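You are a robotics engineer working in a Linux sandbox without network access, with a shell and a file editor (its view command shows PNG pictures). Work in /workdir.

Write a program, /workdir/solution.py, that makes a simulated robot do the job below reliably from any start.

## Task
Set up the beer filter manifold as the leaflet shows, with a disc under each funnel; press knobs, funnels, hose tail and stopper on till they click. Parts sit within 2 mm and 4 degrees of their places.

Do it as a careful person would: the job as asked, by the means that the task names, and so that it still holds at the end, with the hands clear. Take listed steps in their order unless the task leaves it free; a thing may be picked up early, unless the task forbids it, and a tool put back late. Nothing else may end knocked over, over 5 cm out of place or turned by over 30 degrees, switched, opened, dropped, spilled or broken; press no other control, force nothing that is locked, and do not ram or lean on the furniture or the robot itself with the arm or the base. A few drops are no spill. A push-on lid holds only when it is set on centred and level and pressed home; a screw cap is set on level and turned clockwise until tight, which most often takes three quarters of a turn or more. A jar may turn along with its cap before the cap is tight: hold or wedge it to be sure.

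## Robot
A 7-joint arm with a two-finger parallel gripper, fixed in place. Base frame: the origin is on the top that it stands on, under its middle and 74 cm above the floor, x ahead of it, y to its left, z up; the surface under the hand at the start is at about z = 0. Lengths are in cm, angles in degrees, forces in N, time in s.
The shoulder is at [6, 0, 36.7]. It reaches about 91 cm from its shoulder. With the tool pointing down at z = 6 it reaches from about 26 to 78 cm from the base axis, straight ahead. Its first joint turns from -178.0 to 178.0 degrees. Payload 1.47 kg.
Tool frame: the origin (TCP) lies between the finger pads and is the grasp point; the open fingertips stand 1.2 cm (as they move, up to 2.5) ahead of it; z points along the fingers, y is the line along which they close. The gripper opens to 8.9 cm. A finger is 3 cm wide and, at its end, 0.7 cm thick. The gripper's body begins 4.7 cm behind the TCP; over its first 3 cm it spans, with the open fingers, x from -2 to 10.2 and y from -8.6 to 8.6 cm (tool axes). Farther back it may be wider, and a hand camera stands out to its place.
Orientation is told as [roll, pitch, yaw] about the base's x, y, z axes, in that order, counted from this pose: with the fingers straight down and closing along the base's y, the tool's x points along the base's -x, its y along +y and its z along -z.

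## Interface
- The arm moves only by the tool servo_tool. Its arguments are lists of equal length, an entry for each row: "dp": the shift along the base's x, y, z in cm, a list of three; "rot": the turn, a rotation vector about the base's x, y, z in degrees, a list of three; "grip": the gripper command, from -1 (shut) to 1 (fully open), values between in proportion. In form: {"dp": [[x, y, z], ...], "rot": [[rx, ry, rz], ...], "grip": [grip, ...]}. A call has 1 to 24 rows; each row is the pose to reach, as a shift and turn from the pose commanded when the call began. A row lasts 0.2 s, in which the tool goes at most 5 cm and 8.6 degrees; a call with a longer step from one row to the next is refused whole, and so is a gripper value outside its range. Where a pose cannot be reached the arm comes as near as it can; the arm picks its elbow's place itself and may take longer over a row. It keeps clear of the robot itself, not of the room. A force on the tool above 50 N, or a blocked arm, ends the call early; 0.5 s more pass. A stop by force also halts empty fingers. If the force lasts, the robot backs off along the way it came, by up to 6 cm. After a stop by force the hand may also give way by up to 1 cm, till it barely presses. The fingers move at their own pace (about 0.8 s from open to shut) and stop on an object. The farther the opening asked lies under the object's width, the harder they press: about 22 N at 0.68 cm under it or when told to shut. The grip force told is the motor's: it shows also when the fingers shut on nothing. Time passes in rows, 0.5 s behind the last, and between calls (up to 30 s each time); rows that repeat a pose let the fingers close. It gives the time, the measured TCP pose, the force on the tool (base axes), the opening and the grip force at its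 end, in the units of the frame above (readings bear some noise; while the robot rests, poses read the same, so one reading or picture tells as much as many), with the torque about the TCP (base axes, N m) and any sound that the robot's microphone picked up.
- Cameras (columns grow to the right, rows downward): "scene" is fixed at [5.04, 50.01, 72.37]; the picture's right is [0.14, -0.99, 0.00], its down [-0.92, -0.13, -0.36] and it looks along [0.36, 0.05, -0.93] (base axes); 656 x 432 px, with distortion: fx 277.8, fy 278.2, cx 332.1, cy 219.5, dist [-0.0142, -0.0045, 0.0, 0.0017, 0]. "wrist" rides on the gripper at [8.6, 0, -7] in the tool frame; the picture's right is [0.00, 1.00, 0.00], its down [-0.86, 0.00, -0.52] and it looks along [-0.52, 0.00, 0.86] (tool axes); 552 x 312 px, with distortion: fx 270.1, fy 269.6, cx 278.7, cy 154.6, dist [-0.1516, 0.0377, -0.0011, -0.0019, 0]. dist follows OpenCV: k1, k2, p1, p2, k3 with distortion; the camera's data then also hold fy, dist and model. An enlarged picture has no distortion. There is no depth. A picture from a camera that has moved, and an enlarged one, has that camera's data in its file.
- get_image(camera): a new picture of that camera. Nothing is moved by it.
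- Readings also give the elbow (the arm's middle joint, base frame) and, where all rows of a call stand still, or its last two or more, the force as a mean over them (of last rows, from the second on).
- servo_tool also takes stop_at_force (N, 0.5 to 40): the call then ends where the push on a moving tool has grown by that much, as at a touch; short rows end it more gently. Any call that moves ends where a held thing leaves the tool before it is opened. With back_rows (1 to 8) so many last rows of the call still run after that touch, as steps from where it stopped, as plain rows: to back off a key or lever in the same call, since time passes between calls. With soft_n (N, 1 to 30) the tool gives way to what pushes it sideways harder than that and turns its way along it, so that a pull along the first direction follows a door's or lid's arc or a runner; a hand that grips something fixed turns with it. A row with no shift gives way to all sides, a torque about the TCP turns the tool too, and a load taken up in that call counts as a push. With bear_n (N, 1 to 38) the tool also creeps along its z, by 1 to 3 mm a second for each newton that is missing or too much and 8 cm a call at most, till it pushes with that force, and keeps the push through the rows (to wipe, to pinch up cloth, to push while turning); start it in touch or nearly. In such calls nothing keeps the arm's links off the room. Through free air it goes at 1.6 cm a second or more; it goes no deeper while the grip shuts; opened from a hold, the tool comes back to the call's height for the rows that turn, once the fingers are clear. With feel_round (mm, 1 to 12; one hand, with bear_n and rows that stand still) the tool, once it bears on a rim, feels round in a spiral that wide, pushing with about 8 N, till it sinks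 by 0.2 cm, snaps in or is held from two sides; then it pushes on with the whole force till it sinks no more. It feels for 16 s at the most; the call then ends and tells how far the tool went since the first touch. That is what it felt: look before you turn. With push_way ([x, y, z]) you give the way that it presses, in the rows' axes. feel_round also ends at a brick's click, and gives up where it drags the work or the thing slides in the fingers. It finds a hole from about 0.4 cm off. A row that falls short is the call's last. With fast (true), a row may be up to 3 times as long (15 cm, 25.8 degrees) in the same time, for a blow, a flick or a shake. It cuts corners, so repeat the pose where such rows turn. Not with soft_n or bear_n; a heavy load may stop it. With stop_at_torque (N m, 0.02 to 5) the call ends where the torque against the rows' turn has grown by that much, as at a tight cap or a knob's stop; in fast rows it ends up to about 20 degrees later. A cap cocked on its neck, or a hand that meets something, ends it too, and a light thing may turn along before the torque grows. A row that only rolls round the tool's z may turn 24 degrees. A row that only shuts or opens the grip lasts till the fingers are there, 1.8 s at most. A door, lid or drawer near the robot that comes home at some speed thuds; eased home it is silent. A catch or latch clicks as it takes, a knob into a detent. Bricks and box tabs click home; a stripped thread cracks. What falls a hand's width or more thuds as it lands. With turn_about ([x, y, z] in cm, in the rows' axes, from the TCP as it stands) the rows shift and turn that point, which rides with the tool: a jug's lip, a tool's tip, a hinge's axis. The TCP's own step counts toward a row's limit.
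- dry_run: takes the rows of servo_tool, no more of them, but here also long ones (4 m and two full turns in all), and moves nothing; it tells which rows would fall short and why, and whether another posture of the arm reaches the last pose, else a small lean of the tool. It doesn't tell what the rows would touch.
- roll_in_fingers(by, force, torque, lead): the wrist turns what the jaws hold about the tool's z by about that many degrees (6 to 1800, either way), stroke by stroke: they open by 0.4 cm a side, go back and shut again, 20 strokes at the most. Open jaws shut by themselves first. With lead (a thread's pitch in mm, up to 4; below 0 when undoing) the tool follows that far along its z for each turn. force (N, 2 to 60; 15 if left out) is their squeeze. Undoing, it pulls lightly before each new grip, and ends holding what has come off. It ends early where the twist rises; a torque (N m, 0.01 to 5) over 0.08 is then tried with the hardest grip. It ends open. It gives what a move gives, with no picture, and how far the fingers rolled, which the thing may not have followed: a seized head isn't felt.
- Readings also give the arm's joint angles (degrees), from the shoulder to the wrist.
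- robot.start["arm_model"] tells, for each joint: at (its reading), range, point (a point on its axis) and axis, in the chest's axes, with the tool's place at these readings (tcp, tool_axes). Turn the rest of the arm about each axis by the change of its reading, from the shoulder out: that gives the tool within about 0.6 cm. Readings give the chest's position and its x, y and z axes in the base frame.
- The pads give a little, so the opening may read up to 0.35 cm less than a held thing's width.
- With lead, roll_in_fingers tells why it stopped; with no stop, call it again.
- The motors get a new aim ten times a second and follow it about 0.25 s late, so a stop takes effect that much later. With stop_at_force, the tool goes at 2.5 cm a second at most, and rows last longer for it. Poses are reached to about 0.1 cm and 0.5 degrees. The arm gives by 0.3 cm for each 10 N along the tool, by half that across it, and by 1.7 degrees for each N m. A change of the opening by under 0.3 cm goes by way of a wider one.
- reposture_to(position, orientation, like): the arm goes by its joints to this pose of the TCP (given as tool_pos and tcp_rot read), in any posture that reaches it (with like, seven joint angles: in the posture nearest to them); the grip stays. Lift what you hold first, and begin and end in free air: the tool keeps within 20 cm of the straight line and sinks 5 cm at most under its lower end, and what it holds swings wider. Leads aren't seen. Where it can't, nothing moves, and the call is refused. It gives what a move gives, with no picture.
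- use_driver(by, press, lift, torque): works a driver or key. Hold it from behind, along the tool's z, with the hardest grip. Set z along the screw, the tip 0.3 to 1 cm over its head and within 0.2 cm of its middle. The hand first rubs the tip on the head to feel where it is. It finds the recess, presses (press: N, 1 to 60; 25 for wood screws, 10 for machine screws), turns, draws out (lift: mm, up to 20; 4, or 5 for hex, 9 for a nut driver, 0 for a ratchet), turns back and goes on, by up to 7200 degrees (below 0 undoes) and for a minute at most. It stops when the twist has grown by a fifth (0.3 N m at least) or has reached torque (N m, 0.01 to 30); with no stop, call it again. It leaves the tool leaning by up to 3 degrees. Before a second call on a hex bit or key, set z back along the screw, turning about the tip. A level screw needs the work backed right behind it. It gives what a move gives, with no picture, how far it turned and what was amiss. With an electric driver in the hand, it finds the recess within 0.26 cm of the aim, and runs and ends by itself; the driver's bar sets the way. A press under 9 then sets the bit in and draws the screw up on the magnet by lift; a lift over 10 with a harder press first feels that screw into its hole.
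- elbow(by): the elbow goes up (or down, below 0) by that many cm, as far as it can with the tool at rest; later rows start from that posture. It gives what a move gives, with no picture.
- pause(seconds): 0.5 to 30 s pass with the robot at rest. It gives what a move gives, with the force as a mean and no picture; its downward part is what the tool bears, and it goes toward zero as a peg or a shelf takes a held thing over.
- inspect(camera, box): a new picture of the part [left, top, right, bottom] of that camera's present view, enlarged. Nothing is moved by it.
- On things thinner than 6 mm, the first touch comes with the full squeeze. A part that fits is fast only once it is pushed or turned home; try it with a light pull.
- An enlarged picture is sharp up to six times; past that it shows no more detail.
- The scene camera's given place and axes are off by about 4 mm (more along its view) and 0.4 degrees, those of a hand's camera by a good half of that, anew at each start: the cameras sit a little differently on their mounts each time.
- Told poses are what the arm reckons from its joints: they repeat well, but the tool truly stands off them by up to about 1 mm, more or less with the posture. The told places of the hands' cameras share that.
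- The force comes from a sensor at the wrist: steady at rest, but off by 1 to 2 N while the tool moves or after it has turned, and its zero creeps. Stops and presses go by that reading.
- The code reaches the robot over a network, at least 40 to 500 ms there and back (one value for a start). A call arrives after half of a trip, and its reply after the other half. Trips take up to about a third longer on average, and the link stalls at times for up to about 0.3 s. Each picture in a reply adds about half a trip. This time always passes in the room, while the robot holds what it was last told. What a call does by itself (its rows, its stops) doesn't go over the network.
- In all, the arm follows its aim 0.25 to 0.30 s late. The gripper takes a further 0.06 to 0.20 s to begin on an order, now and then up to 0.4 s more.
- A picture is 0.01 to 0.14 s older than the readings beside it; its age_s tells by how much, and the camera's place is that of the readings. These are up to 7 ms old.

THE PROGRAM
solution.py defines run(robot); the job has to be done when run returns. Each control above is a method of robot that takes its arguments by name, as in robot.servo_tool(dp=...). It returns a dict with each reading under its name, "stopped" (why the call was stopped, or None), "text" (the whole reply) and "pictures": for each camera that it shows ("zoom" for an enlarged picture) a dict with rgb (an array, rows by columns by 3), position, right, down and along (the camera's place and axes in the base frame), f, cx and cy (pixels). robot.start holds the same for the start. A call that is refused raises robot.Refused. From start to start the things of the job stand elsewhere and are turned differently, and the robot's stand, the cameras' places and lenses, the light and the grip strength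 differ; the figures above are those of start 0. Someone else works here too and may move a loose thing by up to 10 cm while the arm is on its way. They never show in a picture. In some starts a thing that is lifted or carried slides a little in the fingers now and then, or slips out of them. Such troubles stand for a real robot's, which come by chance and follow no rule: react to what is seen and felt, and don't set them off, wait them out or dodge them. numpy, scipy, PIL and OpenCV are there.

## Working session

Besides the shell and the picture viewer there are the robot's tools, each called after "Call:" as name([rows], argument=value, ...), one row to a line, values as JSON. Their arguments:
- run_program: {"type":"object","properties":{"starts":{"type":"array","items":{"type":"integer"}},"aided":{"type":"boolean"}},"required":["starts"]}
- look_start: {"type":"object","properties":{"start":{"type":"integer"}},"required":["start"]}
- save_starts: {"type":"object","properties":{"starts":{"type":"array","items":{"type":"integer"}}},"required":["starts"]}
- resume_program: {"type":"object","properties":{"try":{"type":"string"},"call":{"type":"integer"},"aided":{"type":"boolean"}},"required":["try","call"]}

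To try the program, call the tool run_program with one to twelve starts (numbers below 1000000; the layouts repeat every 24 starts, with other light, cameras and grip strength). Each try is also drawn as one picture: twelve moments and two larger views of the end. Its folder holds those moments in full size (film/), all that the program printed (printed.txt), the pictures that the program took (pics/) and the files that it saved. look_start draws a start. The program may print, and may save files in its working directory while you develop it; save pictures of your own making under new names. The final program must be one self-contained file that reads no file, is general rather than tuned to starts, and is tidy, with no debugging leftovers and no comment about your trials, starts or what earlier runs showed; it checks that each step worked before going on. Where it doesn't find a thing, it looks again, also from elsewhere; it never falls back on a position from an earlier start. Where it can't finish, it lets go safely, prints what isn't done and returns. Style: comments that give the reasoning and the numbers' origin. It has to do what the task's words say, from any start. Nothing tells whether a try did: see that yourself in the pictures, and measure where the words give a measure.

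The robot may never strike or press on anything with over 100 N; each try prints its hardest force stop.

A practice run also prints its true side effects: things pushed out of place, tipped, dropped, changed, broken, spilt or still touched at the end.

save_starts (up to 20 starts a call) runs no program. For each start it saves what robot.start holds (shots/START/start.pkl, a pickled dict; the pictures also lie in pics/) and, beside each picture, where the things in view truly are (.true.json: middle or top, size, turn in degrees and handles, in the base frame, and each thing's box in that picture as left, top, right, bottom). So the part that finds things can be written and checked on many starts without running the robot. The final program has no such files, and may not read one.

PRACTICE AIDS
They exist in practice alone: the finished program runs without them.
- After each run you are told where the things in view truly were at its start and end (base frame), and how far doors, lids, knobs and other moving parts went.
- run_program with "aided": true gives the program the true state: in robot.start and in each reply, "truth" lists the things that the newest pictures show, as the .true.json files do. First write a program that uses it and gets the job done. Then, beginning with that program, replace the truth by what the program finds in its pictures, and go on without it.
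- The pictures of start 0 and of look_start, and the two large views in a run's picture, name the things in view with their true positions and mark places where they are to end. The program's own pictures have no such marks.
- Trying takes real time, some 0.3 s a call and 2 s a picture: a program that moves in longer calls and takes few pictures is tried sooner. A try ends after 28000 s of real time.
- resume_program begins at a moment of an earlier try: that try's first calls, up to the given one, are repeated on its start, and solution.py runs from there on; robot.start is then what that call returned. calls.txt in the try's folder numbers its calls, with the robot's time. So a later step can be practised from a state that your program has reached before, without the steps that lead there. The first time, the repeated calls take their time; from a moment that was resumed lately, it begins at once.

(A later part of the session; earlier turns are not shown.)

```bash
cd /workdir && cat src/c_parts.py src/d_see.py
```

```text
class Block:
    """An obstacle: a box, or a cylinder round its own z, and the margin that its doubtful place asks for."""

    def __init__(self, pose, half, margin, is_round=False):
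        self.pose, self.half, self.margin, self.is_round = pose, np.array(half, float), margin, is_round
        self.opaque = not is_round and self.half.max() > 12  # the big boxes, which hide things from the camera

    def distance(self, points):
        out = np.abs(self.pose.local(points))
        if self.is_round:
            out = np.stack([np.hypot(out[..., 0], out[..., 1]), out[..., 2]], -1) - self.half[1:]
        else:
            out = out - self.half
        return np.linalg.norm(np.maximum(out, 0), axis=-1) + np.minimum(out.max(-1), 0) - self.margin

    def hides(self, points, eye):
        """Which of the points (own frame) does the box hide from the eye?"""
        ways = eye - points + 1e-9
        low, high = (-self.half - points) / ways, (self.half - points) / ways
        return np.minimum(np.maximum(low, high).min(1), 1) > np.maximum(np.minimum(low, high).max(1), 0)


def box(pose, low, high, margin):
    low, high = np.array(low, float), np.array(high, float)
    return Block(pose @ Pose((low + high) / 2), (high - low) / 2, margin)


def drums(pose, sizes, margin):
    """Cylinders round the pose's z, each given by radius, lower end and upper end."""
    return [Block(pose @ Pose((0, 0, (low + high) / 2)), (r, r, (high - low) / 2), margin, True) for r, low, high in sizes]


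def placed(balls, poses):
    """The balls at each of the poses: an array of poses by balls by 4."""
    places, axes = np.array([p.place for p in poses]), np.array([p.axes for p in poses])
    centres = balls[:, :3] @ axes.transpose(0, 2, 1) + places[:, None]
    return np.concatenate([centres, np.broadcast_to(balls[:, 3:], centres.shape[:2] + (1,))], -1)


def clearances(balls, blocks):
    """The least gap between each set of balls and each block: an array of sets by blocks."""
    low, high = (balls[..., :3] - balls[..., 3:]).min((0, 1)), (balls[..., :3] + balls[..., 3:]).max((0, 1))
    gaps = np.full((len(balls), len(blocks)), 99.0)
    for i, block in enumerate(blocks):
        if np.linalg.norm(block.pose.place - np.clip(block.pose.place, low, high)) < np.linalg.norm(block.half) + 5:
            gaps[:, i] = (block.distance(balls[..., :3]) - balls[..., 3]).min(1)
    return gaps


class Kind:
    """A sort of part.

    bulk: cylinders that enclose it (radius, from, to). grips: the stretches that the pads can hold
    (width, from, to), the best first. tilts: the angles of its axis at which it can rest on a table.
    rises: the heights at which it may stand upright, on the table, in its rack or on its pedestal.
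    entry: how far it goes into or over its seat.
    """

    def __init__(self, name, colour, shape, bulk, grips, tilts, rises, entry, clicks):
        self.name, self.colour, self.shape, self.bulk, self.grips = name, colour, shape, bulk, grips
        self.tilts, self.rises, self.entry, self.clicks = tilts, rises, entry, clicks

    def resting(self, spot, tilt, heading=0.0):
        """Its pose on the table with its middle over the spot and its top leaning toward the heading."""
        axes = turn([0, 0, heading]) @ turn([0, tilt, 0])
        pose = Pose(np.array([spot[0], spot[1], 0.0]) - axes @ self.shape.middle * [1, 1, 0], axes)
        return pose.shifted(-UP * self.lowest(pose))

    def lowest(self, pose):
        r, z = self.shape.section.T
        return pose.place[2] + (z * pose.axis[2] - r * np.hypot(*pose.axis[:2])).min()

    def middle(self, pose):
        return pose.apply(self.shape.middle)

    def balls(self, least=0.0):
        """Balls (x, y, z, radius) that stand for it, or for what is wider than that radius, in clearance tests."""
        return np.array([[*level(a)[:2] * (r - 0.3), z, 0.3] for r, low, high in self.bulk if r > least
                         for z in np.linspace(low + 0.3, high - 0.3, int((high - low) / 2) + 2) for a in range(0, 360, 45)])


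# All sections are in cm, measured from close pictures of the parts from several sides.
KNOB = Kind("valve knob", "green", Shape([(0, 0), (1.2, 0), (1.21, 1.87), (1.08, 2), (0, 2)]),
            bulk=[(1.2, 0, 2)], grips=[(2.4, 0, 1.9)], tilts=(0, 90, 180), rises=(0,), entry=1.1, clicks=True)
TAIL = Kind("hose tail", "red",
            Shape([(0, 0), (0.5, 0), (0.59, 0.09), (0.59, 1.4), (1.04, 1.4), (1.04, 2.8), (0.56, 2.8), (0.46, 3.5),
                   (0.57, 3.5), (0.46, 4.2), (0.57, 4.2), (0.46, 4.9), (0, 4.9)], unseen=(1, 7, 9)),
            bulk=[(0.6, 0, 4.9), (1.05, 1.4, 2.8)], grips=[(2.1, 1.4, 2.8), (1.15, 2.9, 4.9), (1.2, 0, 1.3)],
            tilts=(0, 90), rises=(0, 1), entry=1.4, clicks=True)
STOPPER = Kind("stopper", "black",
               Shape([(0, 0), (0.5, 0), (0.59, 0.09), (0.59, 1.4), (1.03, 1.4), (1.03, 3.05), (0.9, 3.2), (0, 3.2)], unseen=(1,)),
               bulk=[(0.6, 0, 1.4), (1.05, 1.4, 3.2)], grips=[(2.1, 1.4, 3.1)], tilts=(0, 90, 180), rises=(0, 1),
               entry=1.4, clicks=True)
HEAD = Kind("filter head", "steel",
            Shape([(0, 0), (0.7, 0), (0.8, 0.1), (0.8, 2.6), (1.4, 2.6), (1.4, 3), (2.4, 4), (2.4, 5.2), (2.31, 5.3),
                   (2.16, 5.3), (2.05, 5.18), (2.05, 4.97), (0, 4.97)], unseen=(1,)),
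            bulk=[(0.8, 0, 2.6), (1.7, 2.6, 3.5), (2.4, 3.5, 5.3)], grips=[(4.8, 4, 5.25), (1.6, 0, 2.5)],
            tilts=(0, 70, 90, 180), rises=(0, 1), entry=2.6, clicks=False)
DISC = Kind("disc", "ivory", Shape([(0, 0), (1.98, 0), (1.98, 0.56), (0, 0.6)], inner=1),
            bulk=[(2, 0, 0.6)], grips=[(4.0, 0, 0.6)], tilts=(0,), rises=(1.8, 0), entry=0.3, clicks=False)
FUNNEL = Kind("funnel", "amber",
              Shape([(2.45, 0), (2.89, 0), (2.89, 1.4), (2.47, 1.4), (2.82, 6.8), (2.48, 6.8), (2.15, 1.4), (1.85, 1.4),
                     (1.85, 1), (2.45, 1)], unseen=(6, 7, 8, 9)),
              bulk=[(2.9, 0, 1.4), (2.8, 1.4, 6.8)], grips=[(5.6, 4.8, 6.8)], tilts=(0, 90, 180), rises=(0,), entry=0.8, clicks=True)
LID = Kind("lid", "blue",
           Shape([(0, 0), (2.29, 0), (2.4, 0.68), (2.9, 0.68), (2.9, 0.9), (2.8, 1), (0.8, 1), (0.8, 2.6), (0.6, 2.8), (0, 2.8)]),
           bulk=[(2.4, 0, 0.7), (2.9, 0.7, 1), (0.8, 1, 2.8)], grips=[(1.6, 1, 2.7), (5.8, 0.65, 1)], tilts=(0, 143, 180), rises=(0,),
           entry=0.7, clicks=False)
KINDS = (KNOB, TAIL, STOPPER, HEAD, DISC, FUNNEL, LID)  # the order of the leaflet's steps

# The manifold's own round fittings, with heights over the table.
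SOCKET = Shape([(0, 5.5), (1.4, 5.5), (1.4, 8.2), (1, 8.2), (0.84, 8), (0.84, 5.7), (0, 5.7)], unseen=(1, 5))
PORT = Shape([(0, 5.1), (1.15, 5.1), (1.15, 6.4), (0.78, 6.4), (0.63, 6.24), (0.63, 5.3), (0, 5.3)], unseen=(1, 5))
VALVE = Shape([(0, 2.1), (1.15, 2.1), (1.15, 4.7), (1.05, 4.8), (0.4, 4.8), (0.4, 5.78), (0.28, 5.9), (0, 5.9)])


class Station:
    """A fitting of the manifold, the parts that it takes (kind, height of the foot), and how many are on."""

    def __init__(self, name, fitting, x, y, takes):
        self.name, self.fitting, self.spot, self.takes, self.filled = name, fitting, np.array([x, y, 0.0]), takes, 0

    def wants(self):
        return self.takes[self.filled][0] if self.filled < len(self.takes) else None

    def seat(self, manifold, layer=None):
        return manifold @ Pose(self.spot + UP * self.takes[self.filled if layer is None else layer][1])

    def pieces(self, manifold):
        return [(self.fitting, manifold @ Pose(self.spot))] + [
            (kind.shape, self.seat(manifold, layer)) for layer, (kind, _) in enumerate(self.takes[:self.filled])]

    def blocks(self, manifold):
        blocks = drums(manifold @ Pose(self.spot), [(self.fitting.radius, 2, 4.8 if self.fitting is VALVE else self.fitting.height)], 0.05)
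        if self.fitting is VALVE:
            blocks += drums(manifold @ Pose(self.spot), [(0.4, 4.8, 5.9)], 0.05)
        for layer, (kind, _) in enumerate(self.takes[:self.filled]):
            blocks += drums(self.seat(manifold, layer), kind.bulk, 0.05)
        return blocks


def manifold_stations():
    """The manifold's frame lies on the table under its middle socket, with x toward the red port."""
    stack = [(HEAD, 5.6), (DISC, 10.58), (FUNNEL, 10.1), (LID, 16.22)]
    columns = (("left", -9.5), ("middle", 0.0), ("right", 9.5))
    return ([Station(f"{name} valve", VALVE, x, -5.2, [(KNOB, 4.8)]) for name, x in columns]
            + [Station("red port", PORT, 15.5, 0, [(TAIL, 5.0)]), Station("black port", PORT, -15.5, 0, [(STOPPER, 5.0)])]
            + [Station(f"{name} socket", SOCKET, x, 0, stack) for name, x in columns])


def manifold_frame_blocks(pose):
    """The pipe, the valves' arms and the two gabled end plates."""
    blocks = [Block(pose @ Pose((0, 0, 3.7), turn([0, 90, 0])), (1.5, 1.5, 18), 0.1, True)]
    blocks += [box(pose, (x - 0.7, -5, 2.8), (x + 0.7, 0, 4.4), 0.1) for x in (-9.5, 0, 9.5)]
    for x in (-18.1, 18.1):
        blocks += [box(pose, (x - 0.65, -y, 0), (x + 0.65, y, z), 0.1) for y, z in ((2.8, 6.3), (4.4, 5.2), (6.1, 3.6))]
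    return blocks


# The robot's mounting plate on its foot, and its column; then the post on the plate's back corner.
ROBOT_STAND = ([box(Pose(), (-14, -13, 6.3), (14.2, 21.5, 10.1), 0.4)] + drums(Pose(), [(15, 0, 2)], 0.3)
               + drums(Pose(SHOULDER), [(6.5, 10, 36)], 0.5))
POST = drums(Pose((-10, 17, 0)), [(2.5, 10, 150)], 0.5)

RACKS = ((10.8, 3.6), (5.6, 2.4))  # half the length, and the height, of the heads' rack and of the small one
LEAFLET_SLOPE = np.radians(59.5)


def leaflet_blocks(pose):
    """The leaflet (42 by 35 cm), its prop, and the wall that it stands against."""
    face = pose @ Pose(axes=turn([0, -np.degrees(LEAFLET_SLOPE), 0]))
    return [box(face, (0, -21.1, -2), (35.5, 21.1, 0), 0.8), box(pose, (9, -21.1, 0), (24, 21.1, 15), 0.8),
            box(pose, (3, -21.1, 0), (24, 21.1, 5), 0.8), box(Pose(pose.place), (20, -200, 0), (40, 200, 200), 1.0)]
# Scores of true matches run from 0.55 to 0.95; look-alikes stay below 0.5.
SURE, LIKELY = 0.55, 0.38
FIXED = 1e-4  # the spread of a shift or turn that a fit is to leave alone


class Thing:
    """A loose part as last seen, and how well the pictures bore it out (0 to 1)."""

    def __init__(self, kind, pose, score):
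        self.kind, self.pose, self.score = kind, pose, score
        self.middle, self.tilt = kind.middle(pose), angle(pose.axis, UP)

    def is_like(self, other, within, degrees=20):
        return np.linalg.norm(self.middle - other.middle) < within and angle(self.pose.axis, other.pose.axis) < degrees

    def blocks(self, margin=0.3):
        return drums(self.pose, self.kind.bulk, margin)

    def stand(self):
        """The pedestal that a raised disc must be on."""
        return drums(self.pose, [(1.6, -self.pose.place[2], 0)], 0.1) if self.kind is DISC and self.pose.place[2] > 1 else []


def fit(views, pieces, pose, shifts, turns, reach, about=(0, 0, 0), screens=(), axes=np.eye(3)):
    """Move a rigid group of pieces from the pose till its outline lies on the views' edges.

    Shifts (cm) and turns (degrees) are how far it may be off along and round the axes;
    reach (cm) is how far edges are looked for. Returns the pose and the outline's agreement.
    """
    so_far, scale = np.zeros(6), max(view.scale(pose.apply(about)) for view in views)
    for pixels in (np.clip(reach * scale, 4, 40), np.clip(reach * scale / 3, 4, 12), 4):
        centre, group = pose.apply(about), [(shape, pose @ own) for shape, own in pieces]
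        outlines = [Outline(view, group, screens) for view in views]
        searches = [EdgeSearch(outline, np.round(pixels)) for outline in outlines if len(outline.points)]
        if not searches:
            return pose, 0.0
        rates = np.vstack([search.motion(centre, axes) for search in searches])
        change = settle(searches, rates, [*shifts, *turns], np.geomspace(pixels / 2, 1, 4), so_far)
        pose, so_far = pose.turned(axes @ change[3:], centre).shifted(axes @ change[:3]), so_far + change
    return pose, match(views, [(shape, pose @ own) for shape, own in pieces], screens)


def match(views, pieces, screens=()):
    """How well the views' edges follow the pieces' outline: near 1 for a perfect match, near 0 by chance."""
    outlines = [Outline(view, pieces, screens) for view in views]
    return sum(outline.support() for outline in outlines) / max(sum(outline.weights.sum() for outline in outlines), 10)


def colour_match(view, kind, pose):
    """1 if the part's colour fills its outline and ends there, down to 0 if it does neither."""
    view, circle = view.reduced(pose.place, 10), np.array([level(a) for a in range(0, 360, 15)])
    rings = np.array([view.pixels(pose.apply(r * circle + z * UP)) for r, z in kind.shape.section]).round().astype(np.int32)
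    inside = np.zeros(view.valid.shape, np.uint8)
    for pair in zip(rings, rings[1:]):
        cv2.fillConvexPoly(inside, cv2.convexHull(np.vstack(pair)), 1)
    outside = cv2.distanceTransform(1 - inside, cv2.DIST_L2, 3) / view.scale(pose.place)
    # In the hand's shadow, a disc may be no lighter than what is round it.
    areas = ("shaded ivory" if kind is DISC else kind.colour, inside > 0), (kind.colour, (outside > 0.3) & (outside < 0.9))
    share, spill = (view.tint(colour)[mask].sum() / max((view.valid[mask] > 0).sum(), 1) for colour, mask in areas)
    # Shadows and highlights, and the funnel's bore and collar, take up to two thirds of the outline.
    return min(1.0, share / 0.33) * (1.0 if kind.colour in ("steel", "black") else max(1 - 2 * spill, 0))


def scan(view, kind, pose, reach, screens=(), plane=np.eye(3)[:2]):
    """Slide the part in a plane, within reach of the pose, to where its outline agrees best."""
    outline = Outline(view, [(kind.shape, pose)], screens, spacing=3.0)
    if len(outline.points) < 20:
        return Thing(kind, pose, 0.0)
    total, middle = np.cumsum(outline.weights), kind.middle(pose)
    keep = np.searchsorted(total, np.linspace(0, total[-1], 70, endpoint=False))
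    steps = np.arange(-reach, reach + 0.01, min(0.22, 2.2 / view.scale(middle)))
    shifts = np.dstack(np.meshgrid(steps, steps)).reshape(-1, 2) @ plane
    moves = (view.pixels(middle + shifts) - view.pixels(middle)).astype(np.float32)
    field = sample(view.field, outline.pixels[keep].astype(np.float32) + moves[:, None])
    scores = field.reshape(len(shifts), -1) @ outline.doubled[keep].ravel() / len(keep)
    return Thing(kind, pose.shifted(shifts[scores.argmax()]), scores.max())


def guesses_near(view, kind, spot, toppled, screens=()):
    """How the part might rest within 2.8 cm of the spot: upright, or else in any other way."""
    view = view.reduced(spot, 10)
    if toppled:
        return [scan(view, kind, kind.resting(spot, tilt, heading), 2.8, screens)
                for tilt in kind.tilts[1:] for heading in range(0, 360, 360 if tilt == 180 else 15)]
    # One picture can't tell a part on the table from one that stands a little higher on the same line of sight.
    guess = scan(view, kind, kind.resting(spot, 0).shifted(UP * kind.rises[0]), 2.8, screens)
    sight = guess.middle - view.camera.place
    return [Thing(kind, guess.pose.shifted(sight * (rise - kind.rises[0]) / sight[2]), guess.score) for rise in kind.rises]


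def refine(views, guess, reach=0.4, screens=()):
    """The guess, fitted to those of the views that show it and scored by outline and colour."""
    kind = guess.kind
    views = [view for view in views if view.sees(guess.middle[None], screens)[0]]
    if not views:
        return Thing(kind, guess.pose, 0.0)
    lean = 1.0 if guess.tilt < 4 or guess.tilt > 176 else 12.0
    pose, score = fit(views, [(kind.shape, Pose())], guess.pose, [0.7] * 3, [lean] * 3, reach, kind.shape.middle, screens)
    return Thing(kind, pose, score * np.mean([colour_match(view, kind, pose) for view in views]))


def grounded(thing, eye, within):
    """The part set straight and moved along the line of sight to a height at which it can rest, if one is that near."""
    kind, pose, sight = thing.kind, thing.pose, thing.middle - eye
    if thing.tilt < 3.5:
        pose = Pose(thing.middle - kind.shape.middle)
    drop = min((rise - kind.lowest(pose) for rise in (kind.rises if thing.tilt < 3.5 else [0])), key=abs)
    return Thing(kind, pose.shifted(sight * drop / min(sight[2], -1)) if abs(drop) < within else pose, thing.score)


def best_of(views, guesses, tries, screens=()):
    """The most promising guesses that differ from each other, refined; best first."""
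    chosen = []
    for guess in sorted(guesses, key=lambda g: -g.score):
        if guess.score > 0.2 and len(chosen) < tries and not any(guess.is_like(other, 0.6, 10) for other in chosen):
            chosen.append(guess)
    return sorted((refine(views, guess, screens=screens) for guess in chosen), key=lambda thing: -thing.score)


def balance(rig, views):
    """Take the camera's colour cast from the ring round the robot, which is mostly bare grey table."""
    ring = np.array([SHOULDER + r * level(a) for r in range(22, 50, 2) for a in range(-90, 91, 2)])
    colours = np.vstack([sample(view.rgb, view.pixels(ring[view.shows(ring)])) for view in views])
    rig.cast = np.median(colours / colours.mean(1, keepdims=True), 0).astype(np.float32)


def calibrate(rig, views, pieces, pose):
    """Fit the camera's mounting and the manifold together, to views of it from several sides."""
    so_far = np.zeros(9)
    for reach in (16, 12, 8, 5, 4):
        outlines = [Outline(view, [(shape, pose @ own) for shape, own in pieces]) for view in views]
        searches = [(outline.view.camera, EdgeSearch(outline, reach)) for outline in outlines if len(outline.points)]
        rates = np.vstack([np.c_[-search.motion(camera.place, camera.axes), search.motion(pose.place)[:, [0, 1, 5]]]
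                           for camera, search in searches])
        change = settle([search for _, search in searches], rates, [0.3] * 6 + [1, 1, 2], np.geomspace(reach / 2, 1, 4), so_far)
        rig.error, so_far = rig.error @ Pose(change[:3], turn(change[3:6])), so_far + change
        pose = pose.turned(UP * change[8], pose.place).shifted([*change[6:8], 0])
    return pose


class Chart:
    """Pictures laid out as a map of the table, for things at a given height."""

    CELL = 0.4
    GRID = np.dstack(np.meshgrid(np.arange(-24, 90, CELL), np.arange(-90, 90, CELL), [0.0], indexing="ij"))

    def __init__(self, views):
        self.views = views

    def layer(self, image_of, z):
        total, count = np.zeros((2, *self.GRID.shape[:2]), np.float32)
        for view in self.views:
            pixels = view.pixels(self.GRID + UP * z)
            shown = sample(view.valid, pixels) > 200
            total += sample(image_of(view), pixels) * shown
            count += shown
        return total / np.maximum(count, 0.5)

    def colour(self, name, z, blur=0.4):
        return cv2.GaussianBlur(self.layer(lambda view: view.tint(name), z), (0, 0), blur / self.CELL)

    def best_pose(self, marks, headings):
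        """The level pose that best lays marks (a layer, points, a weight) on their layers, and its score."""
        rows, columns = self.GRID.shape[:2]
        marks = [(np.pad(layer * weight / len(points), 200), points) for layer, points, weight in marks]
        best = (-9.0, None)
        for heading in headings:
            axes, total = turn([0, 0, heading]), np.zeros((rows, columns), np.float32)
            for layer, points in marks:
                for i, j in np.round(np.array(points) @ axes[:2, :2].T / self.CELL).astype(int) + 200:
                    total += layer[i:i + rows, j:j + columns]
            if total.max() > best[0]:
                best = total.max(), Pose(self.GRID.reshape(-1, 3)[total.argmax()], axes)
        return best[1], best[0]

    def covered(self, blocks, z, room=0.0):
        mask = np.zeros(self.GRID.shape[:2], bool)
        for block in blocks:
            span = np.linalg.norm(block.half) + block.margin + room
            part = tuple(slice(*np.maximum((block.pose.place[i] + [-span, span] - self.GRID[0, 0, i]) / self.CELL, 0).astype(int))
                         for i in (0, 1))
            mask[part] |= block.distance(self.GRID[part] + UP * z) < room
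        return mask


def grid(xs, ys):
    return list(itertools.product(xs, ys))


def find_table(chart):
    """A box round the table's top, which measures 85 by 130 cm and lies square to the robot, from its long edges."""
    grey, x, y = np.log(chart.layer(lambda view: view.rgb[..., 1], 0) + 10), 42.5, 65
    ends, sides = (cv2.dilate(np.minimum(np.abs(cv2.blur(np.gradient(grey, axis=axis), size)), 0.1), np.ones((3, 3), np.uint8))
                   for axis, size in ((0, (15, 1)), (1, (1, 15))))
    marks = [(ends, grid([-x, x], np.linspace(-y, y, 30)), 1.0), (sides, grid(np.linspace(-x, x, 20), [-y, y]), 1.0)]
    return box(chart.best_pose(marks, [0])[0], (-x, -y, -30), (x, y, 30), 0)


def find_leaflet(chart):
    """The leaflet's frame: on the table at the middle of its lower edge, with x toward its back."""
    marks = [(chart.colour("cream", 0, 0.8), grid([-1], range(-18, 19, 6)), -1.0)]
    for up in (1, 12, 24):
        layer, x = chart.colour("cream", up * np.sin(LEAFLET_SLOPE), 0.8), up * np.cos(LEAFLET_SLOPE)
        marks += [(layer, grid([x], np.linspace(-20.2, 20.2, 7)), 1.0), (layer, grid([x], [-22, 22]), -0.3)]
    pose, score = chart.best_pose(marks, np.arange(-45, 45, 1.5))
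    return pose if score > 1.2 else None


def find_manifold(chart):
    """A first guess from its two blue end plates and its red port."""
    blue = chart.colour("blue", 4.5)
    marks = [(blue, grid([-18.1, 18.1], range(-4, 5, 2)), 1.0), (blue, grid([-20.5, 20.5], [-3, 0, 3]), -0.5),
             (chart.colour("red", 6.2, 0.6), [(15.5, 0)], 0.7)]
    return chart.best_pose(marks, np.arange(0, 360, 2.0))[0]


def find_racks(chart, known):
    """Blocks for the two white racks, as far as they show."""
    blocks = []
    for half, top in RACKS:
        layer, along = chart.colour("pale", top) * ~chart.covered(known + blocks, top - 1), np.linspace(0.6 - half, half - 0.6, 8)
        marks = [(layer, grid(along, [-1.4, 1.4]), 1.0), (layer, grid(along[::2], [-2.6, 2.6]), -0.5),
                 (layer, grid([-half - 0.7, half + 0.7], [-1, 1]), -0.3)]
        pose, score = chart.best_pose(marks, np.arange(0, 180, 2.0))
        if score > 0.35:
            blocks += [box(pose, (-half, -1.95, 0), (half, 1.95, top), 0.25), box(pose, (-half, -3.2, 0), (half, 3.2, 0.5), 0.1)]
    return blocks


def curved_edges(view):
    """The density of edges, less those that run in one direction, over about a head's width."""
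    blur, strength = 1.5 * view.f / view.camera.place[2], np.linalg.norm(view.field, axis=2)
    clear = strength > 0.6
    return cv2.GaussianBlur(strength * clear, (0, 0), blur) - np.linalg.norm(cv2.GaussianBlur(view.field * clear[..., None], (0, 0), blur), axis=2)


def find_parts(chart, kind, count, table, known, near=None, doubted=()):
    """Up to that many parts of the kind that are clear of the known blocks, anywhere on the table or near a point.

    Doubted things are those that a closer look did not bear out; their like ranks lower.
    """
    z = kind.shape.middle[2] + np.mean(kind.rises) / 2
    if kind is HEAD:
        # Steel is as grey as the table, so only its curved edges give it away.
        signs = chart.layer(curved_edges, z + 1) > 0.1
    else:
        signs = chart.colour(kind.colour, z) > 0.4
    signs &= chart.covered([table], 0, -2) & ~chart.covered(known, min(z, 2.0), 0.8 if kind is HEAD else 0)
    if near is not None:
        signs &= np.linalg.norm(chart.GRID[..., :2] - near[:2], axis=2) < 16
    screens = [(block, block.pose) for block in known if block.opaque]
    found, things = [], []
    for toppled in (False, True):
        guesses, taken = [], known + [block for thing in found if thing.score > SURE for block in thing.blocks(0)]
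        for spot in np.unique(np.round(chart.GRID[signs & ~chart.covered(taken[len(known):], z, 2)] / 4), axis=0) * 4:
            views = [view for view in chart.views if view.sees((spot + UP * z)[None], screens)[0]]
            for view in sorted(views, key=lambda view: -view.margin(spot + UP * z))[:2 - toppled]:
                guesses += guesses_near(view, kind, spot, toppled, screens)
        guesses = [guess for guess in guesses if guess.score > 0.2 and is_free(guess, taken)]
        for thing in best_of(chart.views, guesses, (10 + 4 * count) * (1 + toppled), screens):
            # The table's own edge, and the floor beyond it, lend their lines to anything near them.
            doubts = sum(thing.is_like(other, 1.2) for other in doubted) + (table.distance(thing.middle) > -7)
            things.append(Thing(kind, thing.pose, thing.score * 0.75 ** doubts))
        found = []
        for thing in sorted(things, key=lambda thing: -thing.score):
            if thing.score > LIKELY and len(found) < count and is_free(thing, known + [b for f in found for b in f.blocks(0)]):
                found.append(thing)
        if len(found) == count and found[-1].score > SURE and near is None:
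            break
    return found


def is_free(thing, blocks):
    """Does the part rest on or near the table, without its body cutting deeply into any of the blocks?"""
    # A stem may stand in a rack's hole, but not in another part.
    body, whole = (clearances(placed(thing.kind.balls(least), [thing.pose]), blocks)[0] for least in (1.0, 0.0))
    gaps = np.where([block.is_round for block in blocks], whole, body) + [block.margin for block in blocks]
    top = thing.pose.apply(UP * thing.kind.grips[0][2])
    return (-1 < thing.kind.lowest(thing.pose) and (gaps > -0.6).all()
            and all(block.distance(top) > -block.margin for block in blocks)
            and all(apart(block.pose.place, thing.middle) > 1.5 for block in blocks if block.is_round))
```

```bash
cd /workdir && cat src/e_arm.py src/f_plan.py
```

```text
class Setback(Exception):
    """A step did not work; the job may go on from a fresh look."""


class Refusal(Setback):
    """The robot would not make a move."""


class Dropped(Setback):
    """The held part has left the fingers."""


DOWN = np.diag([-1.0, 1.0, -1.0])  # the tool's axes at roll, pitch and yaw 0
WIDEST = 8.88


def hand(place, heading, lean=0.0):
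    """A tool pose with the camera toward the heading and the fingers leaning that way from straight down."""
    return Pose(place, turn([0, 0, heading - 180]) @ DOWN @ turn([0, lean, 0]))


def fingertip(gap):
    """How far the fingertips stand ahead of the TCP: they swing on links 5.5 cm long."""
    return np.sqrt(5.5 ** 2 - (gap / 2 - 0.85) ** 2) - 3.0


def touching(point, lean, gap):
    """A tool pose with the fingertips on the point: flat, or with their lower corner if they lean."""
    axes = hand(point, 0, lean).axes
    return Pose(point - axes @ [-1.4 * np.sign(lean), 0, fingertip(gap)], axes)


def hand_balls(gap):
    """Balls (x, y, z, radius) in the tool frame that enclose the hand at this opening."""
    tip, y = fingertip(gap), gap / 2
    finger = ([(x, y + 0.35, tip - 0.33, 0.35) for x in (-1.3, -0.65, 0, 0.65, 1.3)]
              + [(x, y + 0.7, tip - back, 0.7) for x in (-1, 0, 1) for back in (1.35, 2.4, 3.5)]
              + [(0, y + out, tip - back, 1.6) for out, back in ((1.5, 4.9), (2.6, 6.0), (3.7, 7.2), (3.2, 8.6))])
    half = finger + [(0, 1, -6.9, 2.3), (0, 3.2, -7, 2.4), (0, 2.5, -10, 3.5), (0, 2, -14, 4.1)]
    middle = ([(9.3, 0, -8.2, 2.6), (6, 0, -11, 1.6), (-4, 0, -9.2, 2.4), (-4, 0, -11.5, 2.4)]  # the camera, and the box on the back
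              + [(0, 0, z, 5.2) for z in (-18, -22, -26)])
    return np.array(half + [(x, -side, z, r) for x, side, z, r in half] + middle)


def finger_screens(tool, gap):
    """The fingers as things that hide parts of a picture."""
    tip = fingertip(gap)
    fingers = [box(tool, (-1.7, low, tip - 7), (1.7, low + 1.8, tip + 0.1), 0) for low in (gap / 2 - 0.05, -gap / 2 - 1.75)]
    links = [box(tool, (-1.7, low, tip - 9), (1.7, low + 5, tip - 3.9), 0) for low in (gap / 2, -gap / 2 - 5)]
    return [(block, block.pose) for block in fingers + links]


class Kinematics:
    """The arm's joints as robot.start tells them."""

    def __init__(self, start):
        model, chest = start["arm_model"], np.array(start["chest position"])
        self.at, self.axes, self.points = np.array(model["at"]), unit(model["axis"]), np.array(model["point"]) + chest
        self.tool = Pose(np.array(model["tcp"]) + chest, Rotation.from_matrix(np.array(model["tool_axes"]).T).as_matrix())
        # A few degrees are kept from each stop; below 30 the elbow is all but straight.
        self.limits = np.array(model["range"]) + [5.0, -5.0]
        self.limits[3] = 30, self.limits[3, 1] + 2

    def forward(self, joints):
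        """For rows of joint angles: the tool's places and axes, and the joints' points and axes."""
        axes, shift, points, ways = np.tile(np.eye(3), (len(joints), 1, 1)), np.zeros((len(joints), 3)), [], []
        for j, (way, point) in enumerate(zip(self.axes, self.points)):
            points.append(axes @ point + shift)
            ways.append(axes @ way)
            axes = axes @ turn(np.outer(joints[:, j] - self.at[j], way))
            shift = points[-1] - axes @ point
        return axes @ self.tool.place + shift, axes @ self.tool.axes, np.stack(points, 1), np.stack(ways, 1)

    def poses(self, joints):
        return [Pose(*both) for both in zip(*self.forward(joints)[:2])]

    def solve(self, poses, seeds=None):
        """Joint angles for each pose, with the elbow up or else near the seeds, and whether they reach it."""
        places, axes = np.array([p.place for p in poses]), np.array([p.axes for p in poses])
        if seeds is None:
            wrists = places - 24 * axes[:, :, 2] - SHOULDER
            base = bearing(wrists.T)
            heading = np.array([bearing(turn(swing(a[:, 2], -UP)) @ a[:, 0]) for a in axes])
            seeds = np.outer(np.ones(len(poses)), [0, 10, 0, 120, 0, 50, 0])
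            seeds[:, 0], seeds[:, 6] = base, wrap(base - heading)
        joints = np.array(np.broadcast_to(seeds, (len(poses), 7)), float)
        rest = joints.copy()
        for step in range(45):
            now, now_axes, points, ways = self.forward(joints)
            # A radian of turn counts like 20 cm, about the hand's length.
            error = np.c_[places - now, 20 * np.radians(turn_vector(axes @ now_axes.transpose(0, 2, 1)))]
            rates = np.concatenate([np.cross(ways, now[:, None] - points), 20 * ways], 2)
            inverse = rates @ np.linalg.inv(rates.transpose(0, 2, 1) @ rates + (9 if step < 15 else 0.5) * np.eye(6))
            wish = np.clip(joints, *(self.limits + [6, -6]).T) - joints
            wish[:, 2] += 0.5 * (rest - joints)[:, 2]
            wish = np.radians(wish) * (step < 35)
            change = wish + np.einsum("nji,ni->nj", inverse, error - np.einsum("nji,nj->ni", rates, wish))
            change = np.degrees(change) / np.maximum(np.abs(change).max(1, keepdims=True) / 0.3, 1)
            joints = np.clip(joints + change, *self.limits.T)
        return joints, np.linalg.norm(error, axis=1) < 0.1

    def link_balls(self, joints):
        """Balls along the forearm, from the elbow to the wrist."""
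        points = self.forward(joints)[2]
        centres = np.stack([points[:, 3] + (points[:, 5] - points[:, 3]) * t for t in np.linspace(0, 1, 6)], 1)
        return np.concatenate([centres, np.full(centres.shape[:2] + (1,), 7.5)], 2)


def between(a, b, step):
    """Poses from a to b, both included, at most that many cm and 6 degrees apart."""
    shift, spin = b.place - a.place, turn_vector(b.axes @ a.axes.T)
    count = int(max(np.linalg.norm(shift) / step, np.linalg.norm(spin) / 6)) + 1
    return [Pose(a.place + shift * t, turn(spin * t) @ a.axes) for t in np.linspace(0, 1, count + 1)]


class Arm:
    """The robot's controls, with the pose last commanded, the latest readings and the sounds heard."""

    def __init__(self, robot):
        self.robot, self.kinematics, self.rig, self.sounds = robot, Kinematics(robot.start), Rig(), []
        self.grip, self.load, self.is_still = 1.0, None, True
        self.note(robot.start)
        self.aim, self.lens = self.tool, robot.start["pictures"]["wrist"]
        self.mount = self.tool.inverse() @ Pose(self.lens["position"], np.array([self.lens[k] for k in ("right", "down", "along")]).T)

    def note(self, reading):
        if "tool_pos" in reading:
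            self.tool = Pose(reading["tool_pos"], Rotation.from_euler("xyz", reading["tcp_rot"], degrees=True).as_matrix() @ DOWN)
            self.joints, self.force = np.array(reading["joint angles"]), np.array(reading["contact_force"])
            self.gap = reading["finger_gap"]
        self.sounds += re.findall(r"snap|pop", " ".join(re.findall(r"heard:.*", reading["text"])))
        return reading

    def run(self, control, aim, **arguments):
        """Make a call that should end with the tool commanded to the aim; True if it ran to its end."""
        try:
            stopped = self.note(getattr(self.robot, control)(**arguments))["stopped"]
        except self.robot.Refused as refusal:
            raise Refusal(f"a move was refused: {refusal}") from refusal
        self.is_still = control != "reposture_to"  # the arm is still settling when that call returns
        if stopped and "on the row's line" in stopped:
            way = aim.place - self.aim.place
            share = np.clip((self.tool.place - self.aim.place) @ way / max(way @ way, 1e-9), 0, 1)
            self.aim = self.aim.turned(share * turn_vector(aim.axes @ self.aim.axes.T), self.aim.place).shifted(share * way)
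        else:
            self.aim = self.tool if stopped or "bear_n" in arguments else aim
        if self.load and self.gap < 0.7:  # no part is that thin
            self.load = None
            raise Dropped("it slipped out of the fingers")
        return not stopped

    def rows(self, poses, **options):
        for first in range(0, len(poses), 24):
            batch = poses[first:first + 24]
            if not self.run("servo_tool", batch[-1], **self.offsets(batch), **options):
                return False
        return True

    def offsets(self, poses):
        return dict(dp=[(p.place - self.aim.place).tolist() for p in poses], grip=[self.grip] * len(poses),
                    rot=[turn_vector(p.axes @ self.aim.axes.T).tolist() for p in poses])

    def line(self, goal, step=2.0, **options):
        """Go straight to the goal, by that many cm a row; True if nothing stopped the tool."""
        return self.rows(between(self.aim, goal, step)[1:], **options)

    def shift(self, by, step=2.0, **options):
        return self.line(self.aim.shifted(by), step, **options)

    def trim(self, goal, within=0.04):
        """Work off what the motors leave between the told pose and a goal close by."""
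        for _ in range(3):
            miss, twist = goal.place - self.tool.place, turn_vector(goal.axes @ self.tool.axes.T)
            if np.linalg.norm(miss) < within and np.linalg.norm(twist) < 0.5:
                break
            self.line(self.aim.turned(twist, self.aim.place).shifted(miss), 0.5)

    def can_reach(self, goal):
        poses = between(self.aim, goal, 4)[1:]
        return "fall short" not in self.note(self.robot.dry_run(**self.offsets(poses)))["text"]

    def feel_round(self, force):
        """Bear down with that force and feel, in a spiral 4 mm wide, for the way in."""
        self.rows([self.aim] * 3, bear_n=force, feel_round=4, push_way=[0, 0, -1])

    def lowest(self):
        """The height of the hand's lowest point."""
        balls = placed(hand_balls(self.gap), [self.tool])[0]
        return (balls[:, 2] - balls[:, 3]).min()

    def has_clicked(self):
        """Was the last sound that of a part going home, and not that of one coming off?"""
        return self.sounds[-1:] == ["snap"]

    def open_to(self, gap):
        self.grip = float(np.clip(2 * gap / WIDEST - 1, -1, 1))
        self.rows([self.aim])

    def by_joints(self, joints, pose):
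        # Yaw first, so that roll and pitch come out right for a level hand too.
        yaw = bearing((pose.axes @ DOWN)[:, 0])
        rest = turn(-yaw * UP) @ pose.axes @ DOWN
        angles = [bearing([rest[1, 1], -rest[1, 2]]), bearing([rest[0, 0], -rest[2, 0]]), yaw]
        return self.run("reposture_to", pose, position=pose.place.tolist(), orientation=np.array(angles).tolist(), like=joints.tolist())

    def held(self):
        """The pose of the part in the fingers."""
        return self.tool @ self.load.tool.inverse()

    def load_pieces(self):
        return [(self.load.kind.shape, self.held())] if self.load else []

    def camera(self, tool=None):
        return (tool or self.tool) @ self.mount @ self.rig.error

    def enlarged(self, corners):
        if not self.is_still:
            self.run("pause", self.aim, seconds=0.5)
        picture = self.note(self.robot.inspect(camera="wrist", box=[int(c) for c in corners]))["pictures"]["zoom"]
        # Taking the camera's pose from the tool's keeps pictures and moves in one frame.
        return View(picture, self.tool @ self.mount, self.rig, finger_screens(self.tool, self.gap))

    def close_view(self, points, room):
        """An enlarged picture of the points, with that much room (cm) round each."""
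        lens, size = self.lens, np.array(self.lens["rgb"].shape[1::-1])
        around = (np.reshape(points, (-1, 1, 3)) + room * np.vstack([np.eye(3), -np.eye(3)])).reshape(-1, 3)
        seen = self.camera().local(around)
        seen = np.c_[np.clip(seen[:, :2] / np.maximum(seen[:, 2:], 1), -1.3, 1.3), np.ones(len(seen))]
        matrix = np.array([[lens["f"], 0, lens["cx"]], [0, lens["fy"], lens["cy"]], [0, 0, 1]])
        pixels = cv2.projectPoints(seen, np.zeros(3), np.zeros(3), matrix, np.array(lens["dist"], float))[0][:, 0]
        # The picture keeps the camera's proportions, and is sharp up to six times.
        half = size / 2 * np.clip((np.ptp(pixels, axis=0) / size).max(), 1 / 5, 1)
        middle = np.clip((pixels.min(0) + pixels.max(0)) / 2, half, size - half)
        return self.enlarged([*(middle - half), *(middle + half)])
TABLE = box(Pose(), (-200, -200, -10), (200, 200, 0), 0)
CLUTTER = box(Pose(), (-200, -200, -10), (200, 200, 5), 0)  # ways keep above this, in case a part has been moved
ROOM = 1.3  # how much wider than a part the fingers open for it
LEANS = [0] + [sign * lean for lean in (6, 13, 25, 40, 55, 70, 90, 115, 135) for sign in (1, -1)]
JOINT_STEPS = np.array([2, 2, 2, 2, 4, 4, 6.0])  # degrees by which each joint moves the hand some 2 cm
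LOOK_BACK = 10.0  # from this far behind a grasp, the part shows in the middle of the picture
HOVER = 3.0  # a carried part arrives this high over its seat's rim, as it may have slid down in the fingers


class Grasp:
    """A way to hold a part: the tool's pose in the part's frame, the width between the pads, and its worth."""

    def __init__(self, kind, tool, width, worth=0.0):
        self.kind, self.tool, self.width, self.worth = kind, tool, width, worth

    def balls(self):
        """The held part, in the tool's frame."""
        return placed(self.kind.balls(), [self.tool.inverse()])[0]


def working_hand(width):
    """The hand both shut on that width and opened for it."""
    return np.vstack([hand_balls(width), hand_balls(width + ROOM)])


def spun(pose, degrees):
    """The same place and axis, turned about that axis by so much from where its y is level."""
    return Pose(pose.place, turn(UP * bearing(pose.axis)) @ turn([0, angle(pose.axis, UP), 0]) @ turn(UP * degrees))


def room(tools, balls, blocks):
    """The least gap that the balls keep from the blocks, at each of the tool's poses."""
    return clearances(placed(balls, tools), blocks).min(1)


def grasps(kind, lean, ends):
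    """The grasps with the fingers at this lean to the part's axis that fit at both ends of a trip.

    An end is the part's pose there, the blocks that are there whichever way the hand is turned, and the gap to keep.
    """
    axes, depths = hand((0, 0, 0), 0, lean).axes, np.arange(-0.5, 1.6, 0.05)
    for (rank, (width, low, high)), x in itertools.product(enumerate(kind.grips), (0, -0.6, 0.6, -1.1, 1.1, -1.3, 1.3) if lean else [0]):
        # The middle of the gripped stretch comes at x on the pad (3 cm wide), and at some depth from the tip.
        along = np.linspace(low - high, high - low, 21) / 2
        cover = np.minimum(1.5 - np.abs(x + along * axes[2, 0]), depths[:, None] - along * axes[2, 2])
        firmness = np.clip(cover / 0.5, 0, 1).mean(1) * (high - low)
        tools = [Pose(UP * (low + high) / 2 - axes @ [x, 0, fingertip(width) - depth], axes) for depth in depths]
        spare = room(tools, hand_balls(width + 0.8), drums(Pose(), kind.bulk, 0.1))
        for pose, blocks, gap in ends:
            sides = [room([frame @ tool for tool in tools], working_hand(width), blocks) for frame in (spun(pose, 0), spun(pose, 180))]
            spare = np.minimum(spare, np.maximum(*sides) - gap)
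        # Pad that is left beyond the stretch keeps hold of a part that slides.
        reserve = depths + (high - low) / 2 * abs(axes[2, 2])
        worth = np.sqrt(firmness) + 0.3 * np.minimum(spare, 0.3) + 0.2 * np.minimum(reserve, 1.6)
        worth[(spare < 0) | (firmness < min(0.25, (high - low) ** 2 / 6))] = -np.inf
        # A part that is held askew or at the pad's edge turns more easily when it is pressed.
        doubt = 1.2 * rank + 0.2 * abs(x) + (0.25 + 0.007 * abs(lean) if lean else 0)
        if np.isfinite(worth.max()):
            yield Grasp(kind, tools[worth.argmax()], width, worth.max() - doubt)


def backed(tool, distance):
    """The tool drawn back from a grasp, between its own way and straight up, with the part between the fingers' planes."""
    return tool.shifted(distance * unit(UP - tool.axes[:, 1] * tool.axes[2, 1] - tool.axis))


def is_near(a, b):
    return np.linalg.norm(a.place - b.place) < 2 and np.trace(a.axes.T @ b.axes) > 2.8  # turned by under 26 degrees


class Stance:
    """A pose to work at, the pose and joints with which the arm arrives for it, the room round the hand, and its worth."""

    def __init__(self, tool, arrival, joints, gap, worth):
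        self.tool, self.arrival, self.joints, self.gap, self.worth = tool, arrival, joints, gap, worth


class Trip:
    """How a part gets to a goal: the grasp, and the stances in which it is taken and left."""

    def __init__(self, thing, goal, grasp, pick, place):
        self.thing, self.goal, self.grasp, self.pick, self.place = thing, goal, grasp, pick, place
        self.worth, self.station = grasp.worth + pick.worth + place.worth, None


class Planner:
    """Chooses poses and ways that the arm reaches and that keep clear of the blocks."""

    def __init__(self, arm):
        self.arm, self.kinematics, self.failed = arm, arm.kinematics, []

    def forearm_room(self, joints, blocks):
        return clearances(self.kinematics.link_balls(joints), [block for block in blocks if block not in ROBOT_STAND] + [TABLE]).min(1)

    def best(self, ways, balls, blocks, least, merits=0.0):
        """Of the ways (each a list of tool poses, from the work to where the arm arrives), the best stance, if any."""
        if not ways:
            return None
        gaps = room([pose for way in ways for pose in way], balls, blocks).reshape(len(ways), -1).min(1)
        worth = 0.5 * np.minimum(gaps, 1) + 0.08 * np.minimum(gaps, 4) + merits
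        worth -= [sum(is_near(way[0], tool) or is_near(way[-1], tool) for tool in self.failed) for way in ways]
        chosen = np.flatnonzero(gaps > least)
        if not len(chosen):
            return None
        joints, reached = self.kinematics.solve([ways[i][-1] for i in chosen])
        deepest, also = self.kinematics.solve([ways[i][0] for i in chosen], joints)
        low, high = self.kinematics.limits.T
        play = np.minimum(np.minimum(joints, deepest) - low, high - np.maximum(joints, deepest)).min(1)
        worth = worth[chosen] + 0.02 * np.minimum(play, 15) - np.abs(joints - self.arm.joints).sum(1) / 2500 - np.abs(joints[:, 2]) / 300
        worth[~reached | ~also | (self.forearm_room(deepest, blocks) < 0.5) | (np.abs(deepest - joints).max(1) > 40)] = -np.inf
        i = worth.argmax()
        way = ways[chosen[i]]
        return Stance(way[0], way[-1], joints[i], gaps[chosen[i]], worth[i]) if np.isfinite(worth[i]) else None

    def stance(self, pose, grasp, blocks, taking):
        """The best turn of the hand round the part's axis, to take the part from that pose or to bring it there."""
        tools, balls = [spun(pose, a) @ grasp.tool for a in range(0, 360, 10)], working_hand(grasp.width)
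        tools = [tool for tool, gap in zip(tools, room(tools, balls, [TABLE]))
                 if gap > 0.1 and tool.axis[2] < 0.05 and abs(tool.axes[2, 1]) < 0.36]
        ways = [[tool.shifted(UP * up) for up in (0, 1.5, 3.5, 6)] + [backed(tool, far) for far in (2, 4.5, 7)]
                + [backed(tool, LOOK_BACK) if taking else tool.shifted(UP * (grasp.kind.entry + HOVER))] for tool in tools]
        merits = np.array([-0.5 * (angle(tool.axis, -UP) / 60) ** 1.5 - 1.5 * abs(tool.axes[2, 1]) for tool in tools])
        return self.best(ways, balls, blocks, 0.0, merits)

    def trip(self, thing, goal, seat_blocks, blocks):
        """The best trip that brings the part to the goal, or None."""
        # A disc on the table is so thin that the fingertips have to come closer to it.
        ends, best = [(thing.pose, [TABLE], 0.12 if thing.kind is DISC else 0.2), (goal, seat_blocks + [TABLE], 0.1)], None
        if apart(thing.middle, goal.place) < 3:
            ends.append((thing.pose, seat_blocks + [TABLE], 0.02))
        for lean in LEANS:
            for grasp in grasps(thing.kind, lean, ends):
                # No two stances are worth more than 2 together.
                pick = (best is None or grasp.worth + 2 > best.worth) and self.stance(thing.pose, grasp, blocks + seat_blocks, True)
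                place = pick and self.stance(goal, grasp, blocks, False)
                if place and (best is None or grasp.worth + pick.worth + place.worth > best.worth):
                    best = Trip(thing, goal, grasp, pick, place)
            if best and lean <= 0 and angle(thing.pose.axis, goal.axis) < 5 and min(best.pick.gap, best.place.gap) > 0.3:
                break
        return best

    def viewpoint(self, point, distance, heading, blocks, lean=15):
        """A stance from which the point shows above the fingers, as near that heading and lean as may be."""
        ways, merits, lines = [], [], []
        for swerve, slant, far in itertools.product(range(-180, 180, 20), {lean, 5, 30}, (distance, distance + 8)):
            tool = hand((0, 0, 0), heading + swerve, slant)
            camera = self.arm.camera(tool)
            sight = far * camera.axes @ unit([0, -0.2, 1])
            ways.append([tool.shifted(point - sight - camera.place)])
            merits.append(-abs(swerve) / 100 - abs(slant - lean) / 50 - (far - distance) / 20)
            lines.append(np.c_[point - np.outer(np.linspace(0.3, 1, 15), sight), np.ones(15)])
        hidden = clearances(np.array(lines), blocks).min(1) < 0
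        return self.best(ways, self.swept(), blocks + [TABLE], 2.0, np.array(merits) - 3 * hidden)

    def swept(self):
        balls = hand_balls(max(self.arm.gap, 0))
        return np.vstack([balls, self.arm.load.balls()]) if self.arm.load else balls

    def room_along(self, corners, blocks):
        """The room to spare on a way that runs straight, in joint angles, from corner to corner."""
        joints = np.vstack([np.linspace(a, b, int((np.abs(b - a) / JOINT_STEPS).max()) + 2) for a, b in zip(corners, corners[1:])])
        poses = self.kinematics.poses(joints)
        gaps, forearm = room(poses, self.swept(), blocks + [CLUTTER]), self.forearm_room(joints, blocks)
        places = np.array([pose.place for pose in poses])
        # Close to either end there is only as much room as the end itself has.
        wanted = np.min([np.full(len(gaps), 3.0)] + [
            gaps[end] - 0.3 + 0.25 * np.linalg.norm(places - places[end], axis=1) for end in (0, -1)], axis=0)
        return min((gaps - wanted).min(), (forearm - min(1, forearm[0], forearm[-1]) + 0.3).min())

    def way(self, goal, joints, blocks):
        """Joint angles of the corners of the lowest clear way from here to the goal."""
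        start, best = self.arm.joints, (-np.inf, None)
        for height in (0, 13, 18, 24, 31, 38, 45):
            for inward in (False, True):
                ends = [Pose([*end.place[:2], max(end.place[2], height)], end.axes) for end in (self.arm.tool, goal)]
                if inward:
                    radii = [apart(end.place, SHOULDER) for end in ends]
                    ends = [end.shifted(level(bearing(end.place - SHOULDER)) * (np.clip(r, 36, 46) - r)) for end, r in zip(ends, radii)]
                tops, reached = self.kinematics.solve(ends, np.array([start, joints]))
                corners = [start, *[top for top, end in zip(tops, (start, joints)) if np.abs(top - end).max() > 2], joints]
                spare = self.room_along(corners, blocks) if reached.all() else -np.inf
                if spare >= 0:
                    return corners
                best = max(best, (spare, corners), key=lambda pair: pair[0])
        if best[0] < -1.5:
            raise Setback("there is no clear way")
        return best[1]

    def travel(self, goal, joints, blocks):
        corners = self.way(goal, joints, blocks)
        # In short pieces, so that the arm's own way between them keeps to the one that was checked.
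        steps = np.vstack([np.linspace(a, b, int((np.abs(b - a) / JOINT_STEPS).max() / 22) + 2)[1:] for a, b in zip(corners, corners[1:])])
        for step, pose in zip(steps, self.kinematics.poses(steps)[:-1] + [goal]):
            try:
                arrived = self.arm.by_joints(step, pose)
            except Refusal:
                # It found no way past itself. On the same way in rows, it picks its elbow's place anew.
                arrived = self.arm.rows(self.kinematics.poses(np.linspace(self.arm.joints, step, 72))[1:-1] + [pose])
            if not arrived:
                self.failed.append(goal)
                raise Setback("the arm was stopped on its way")
```

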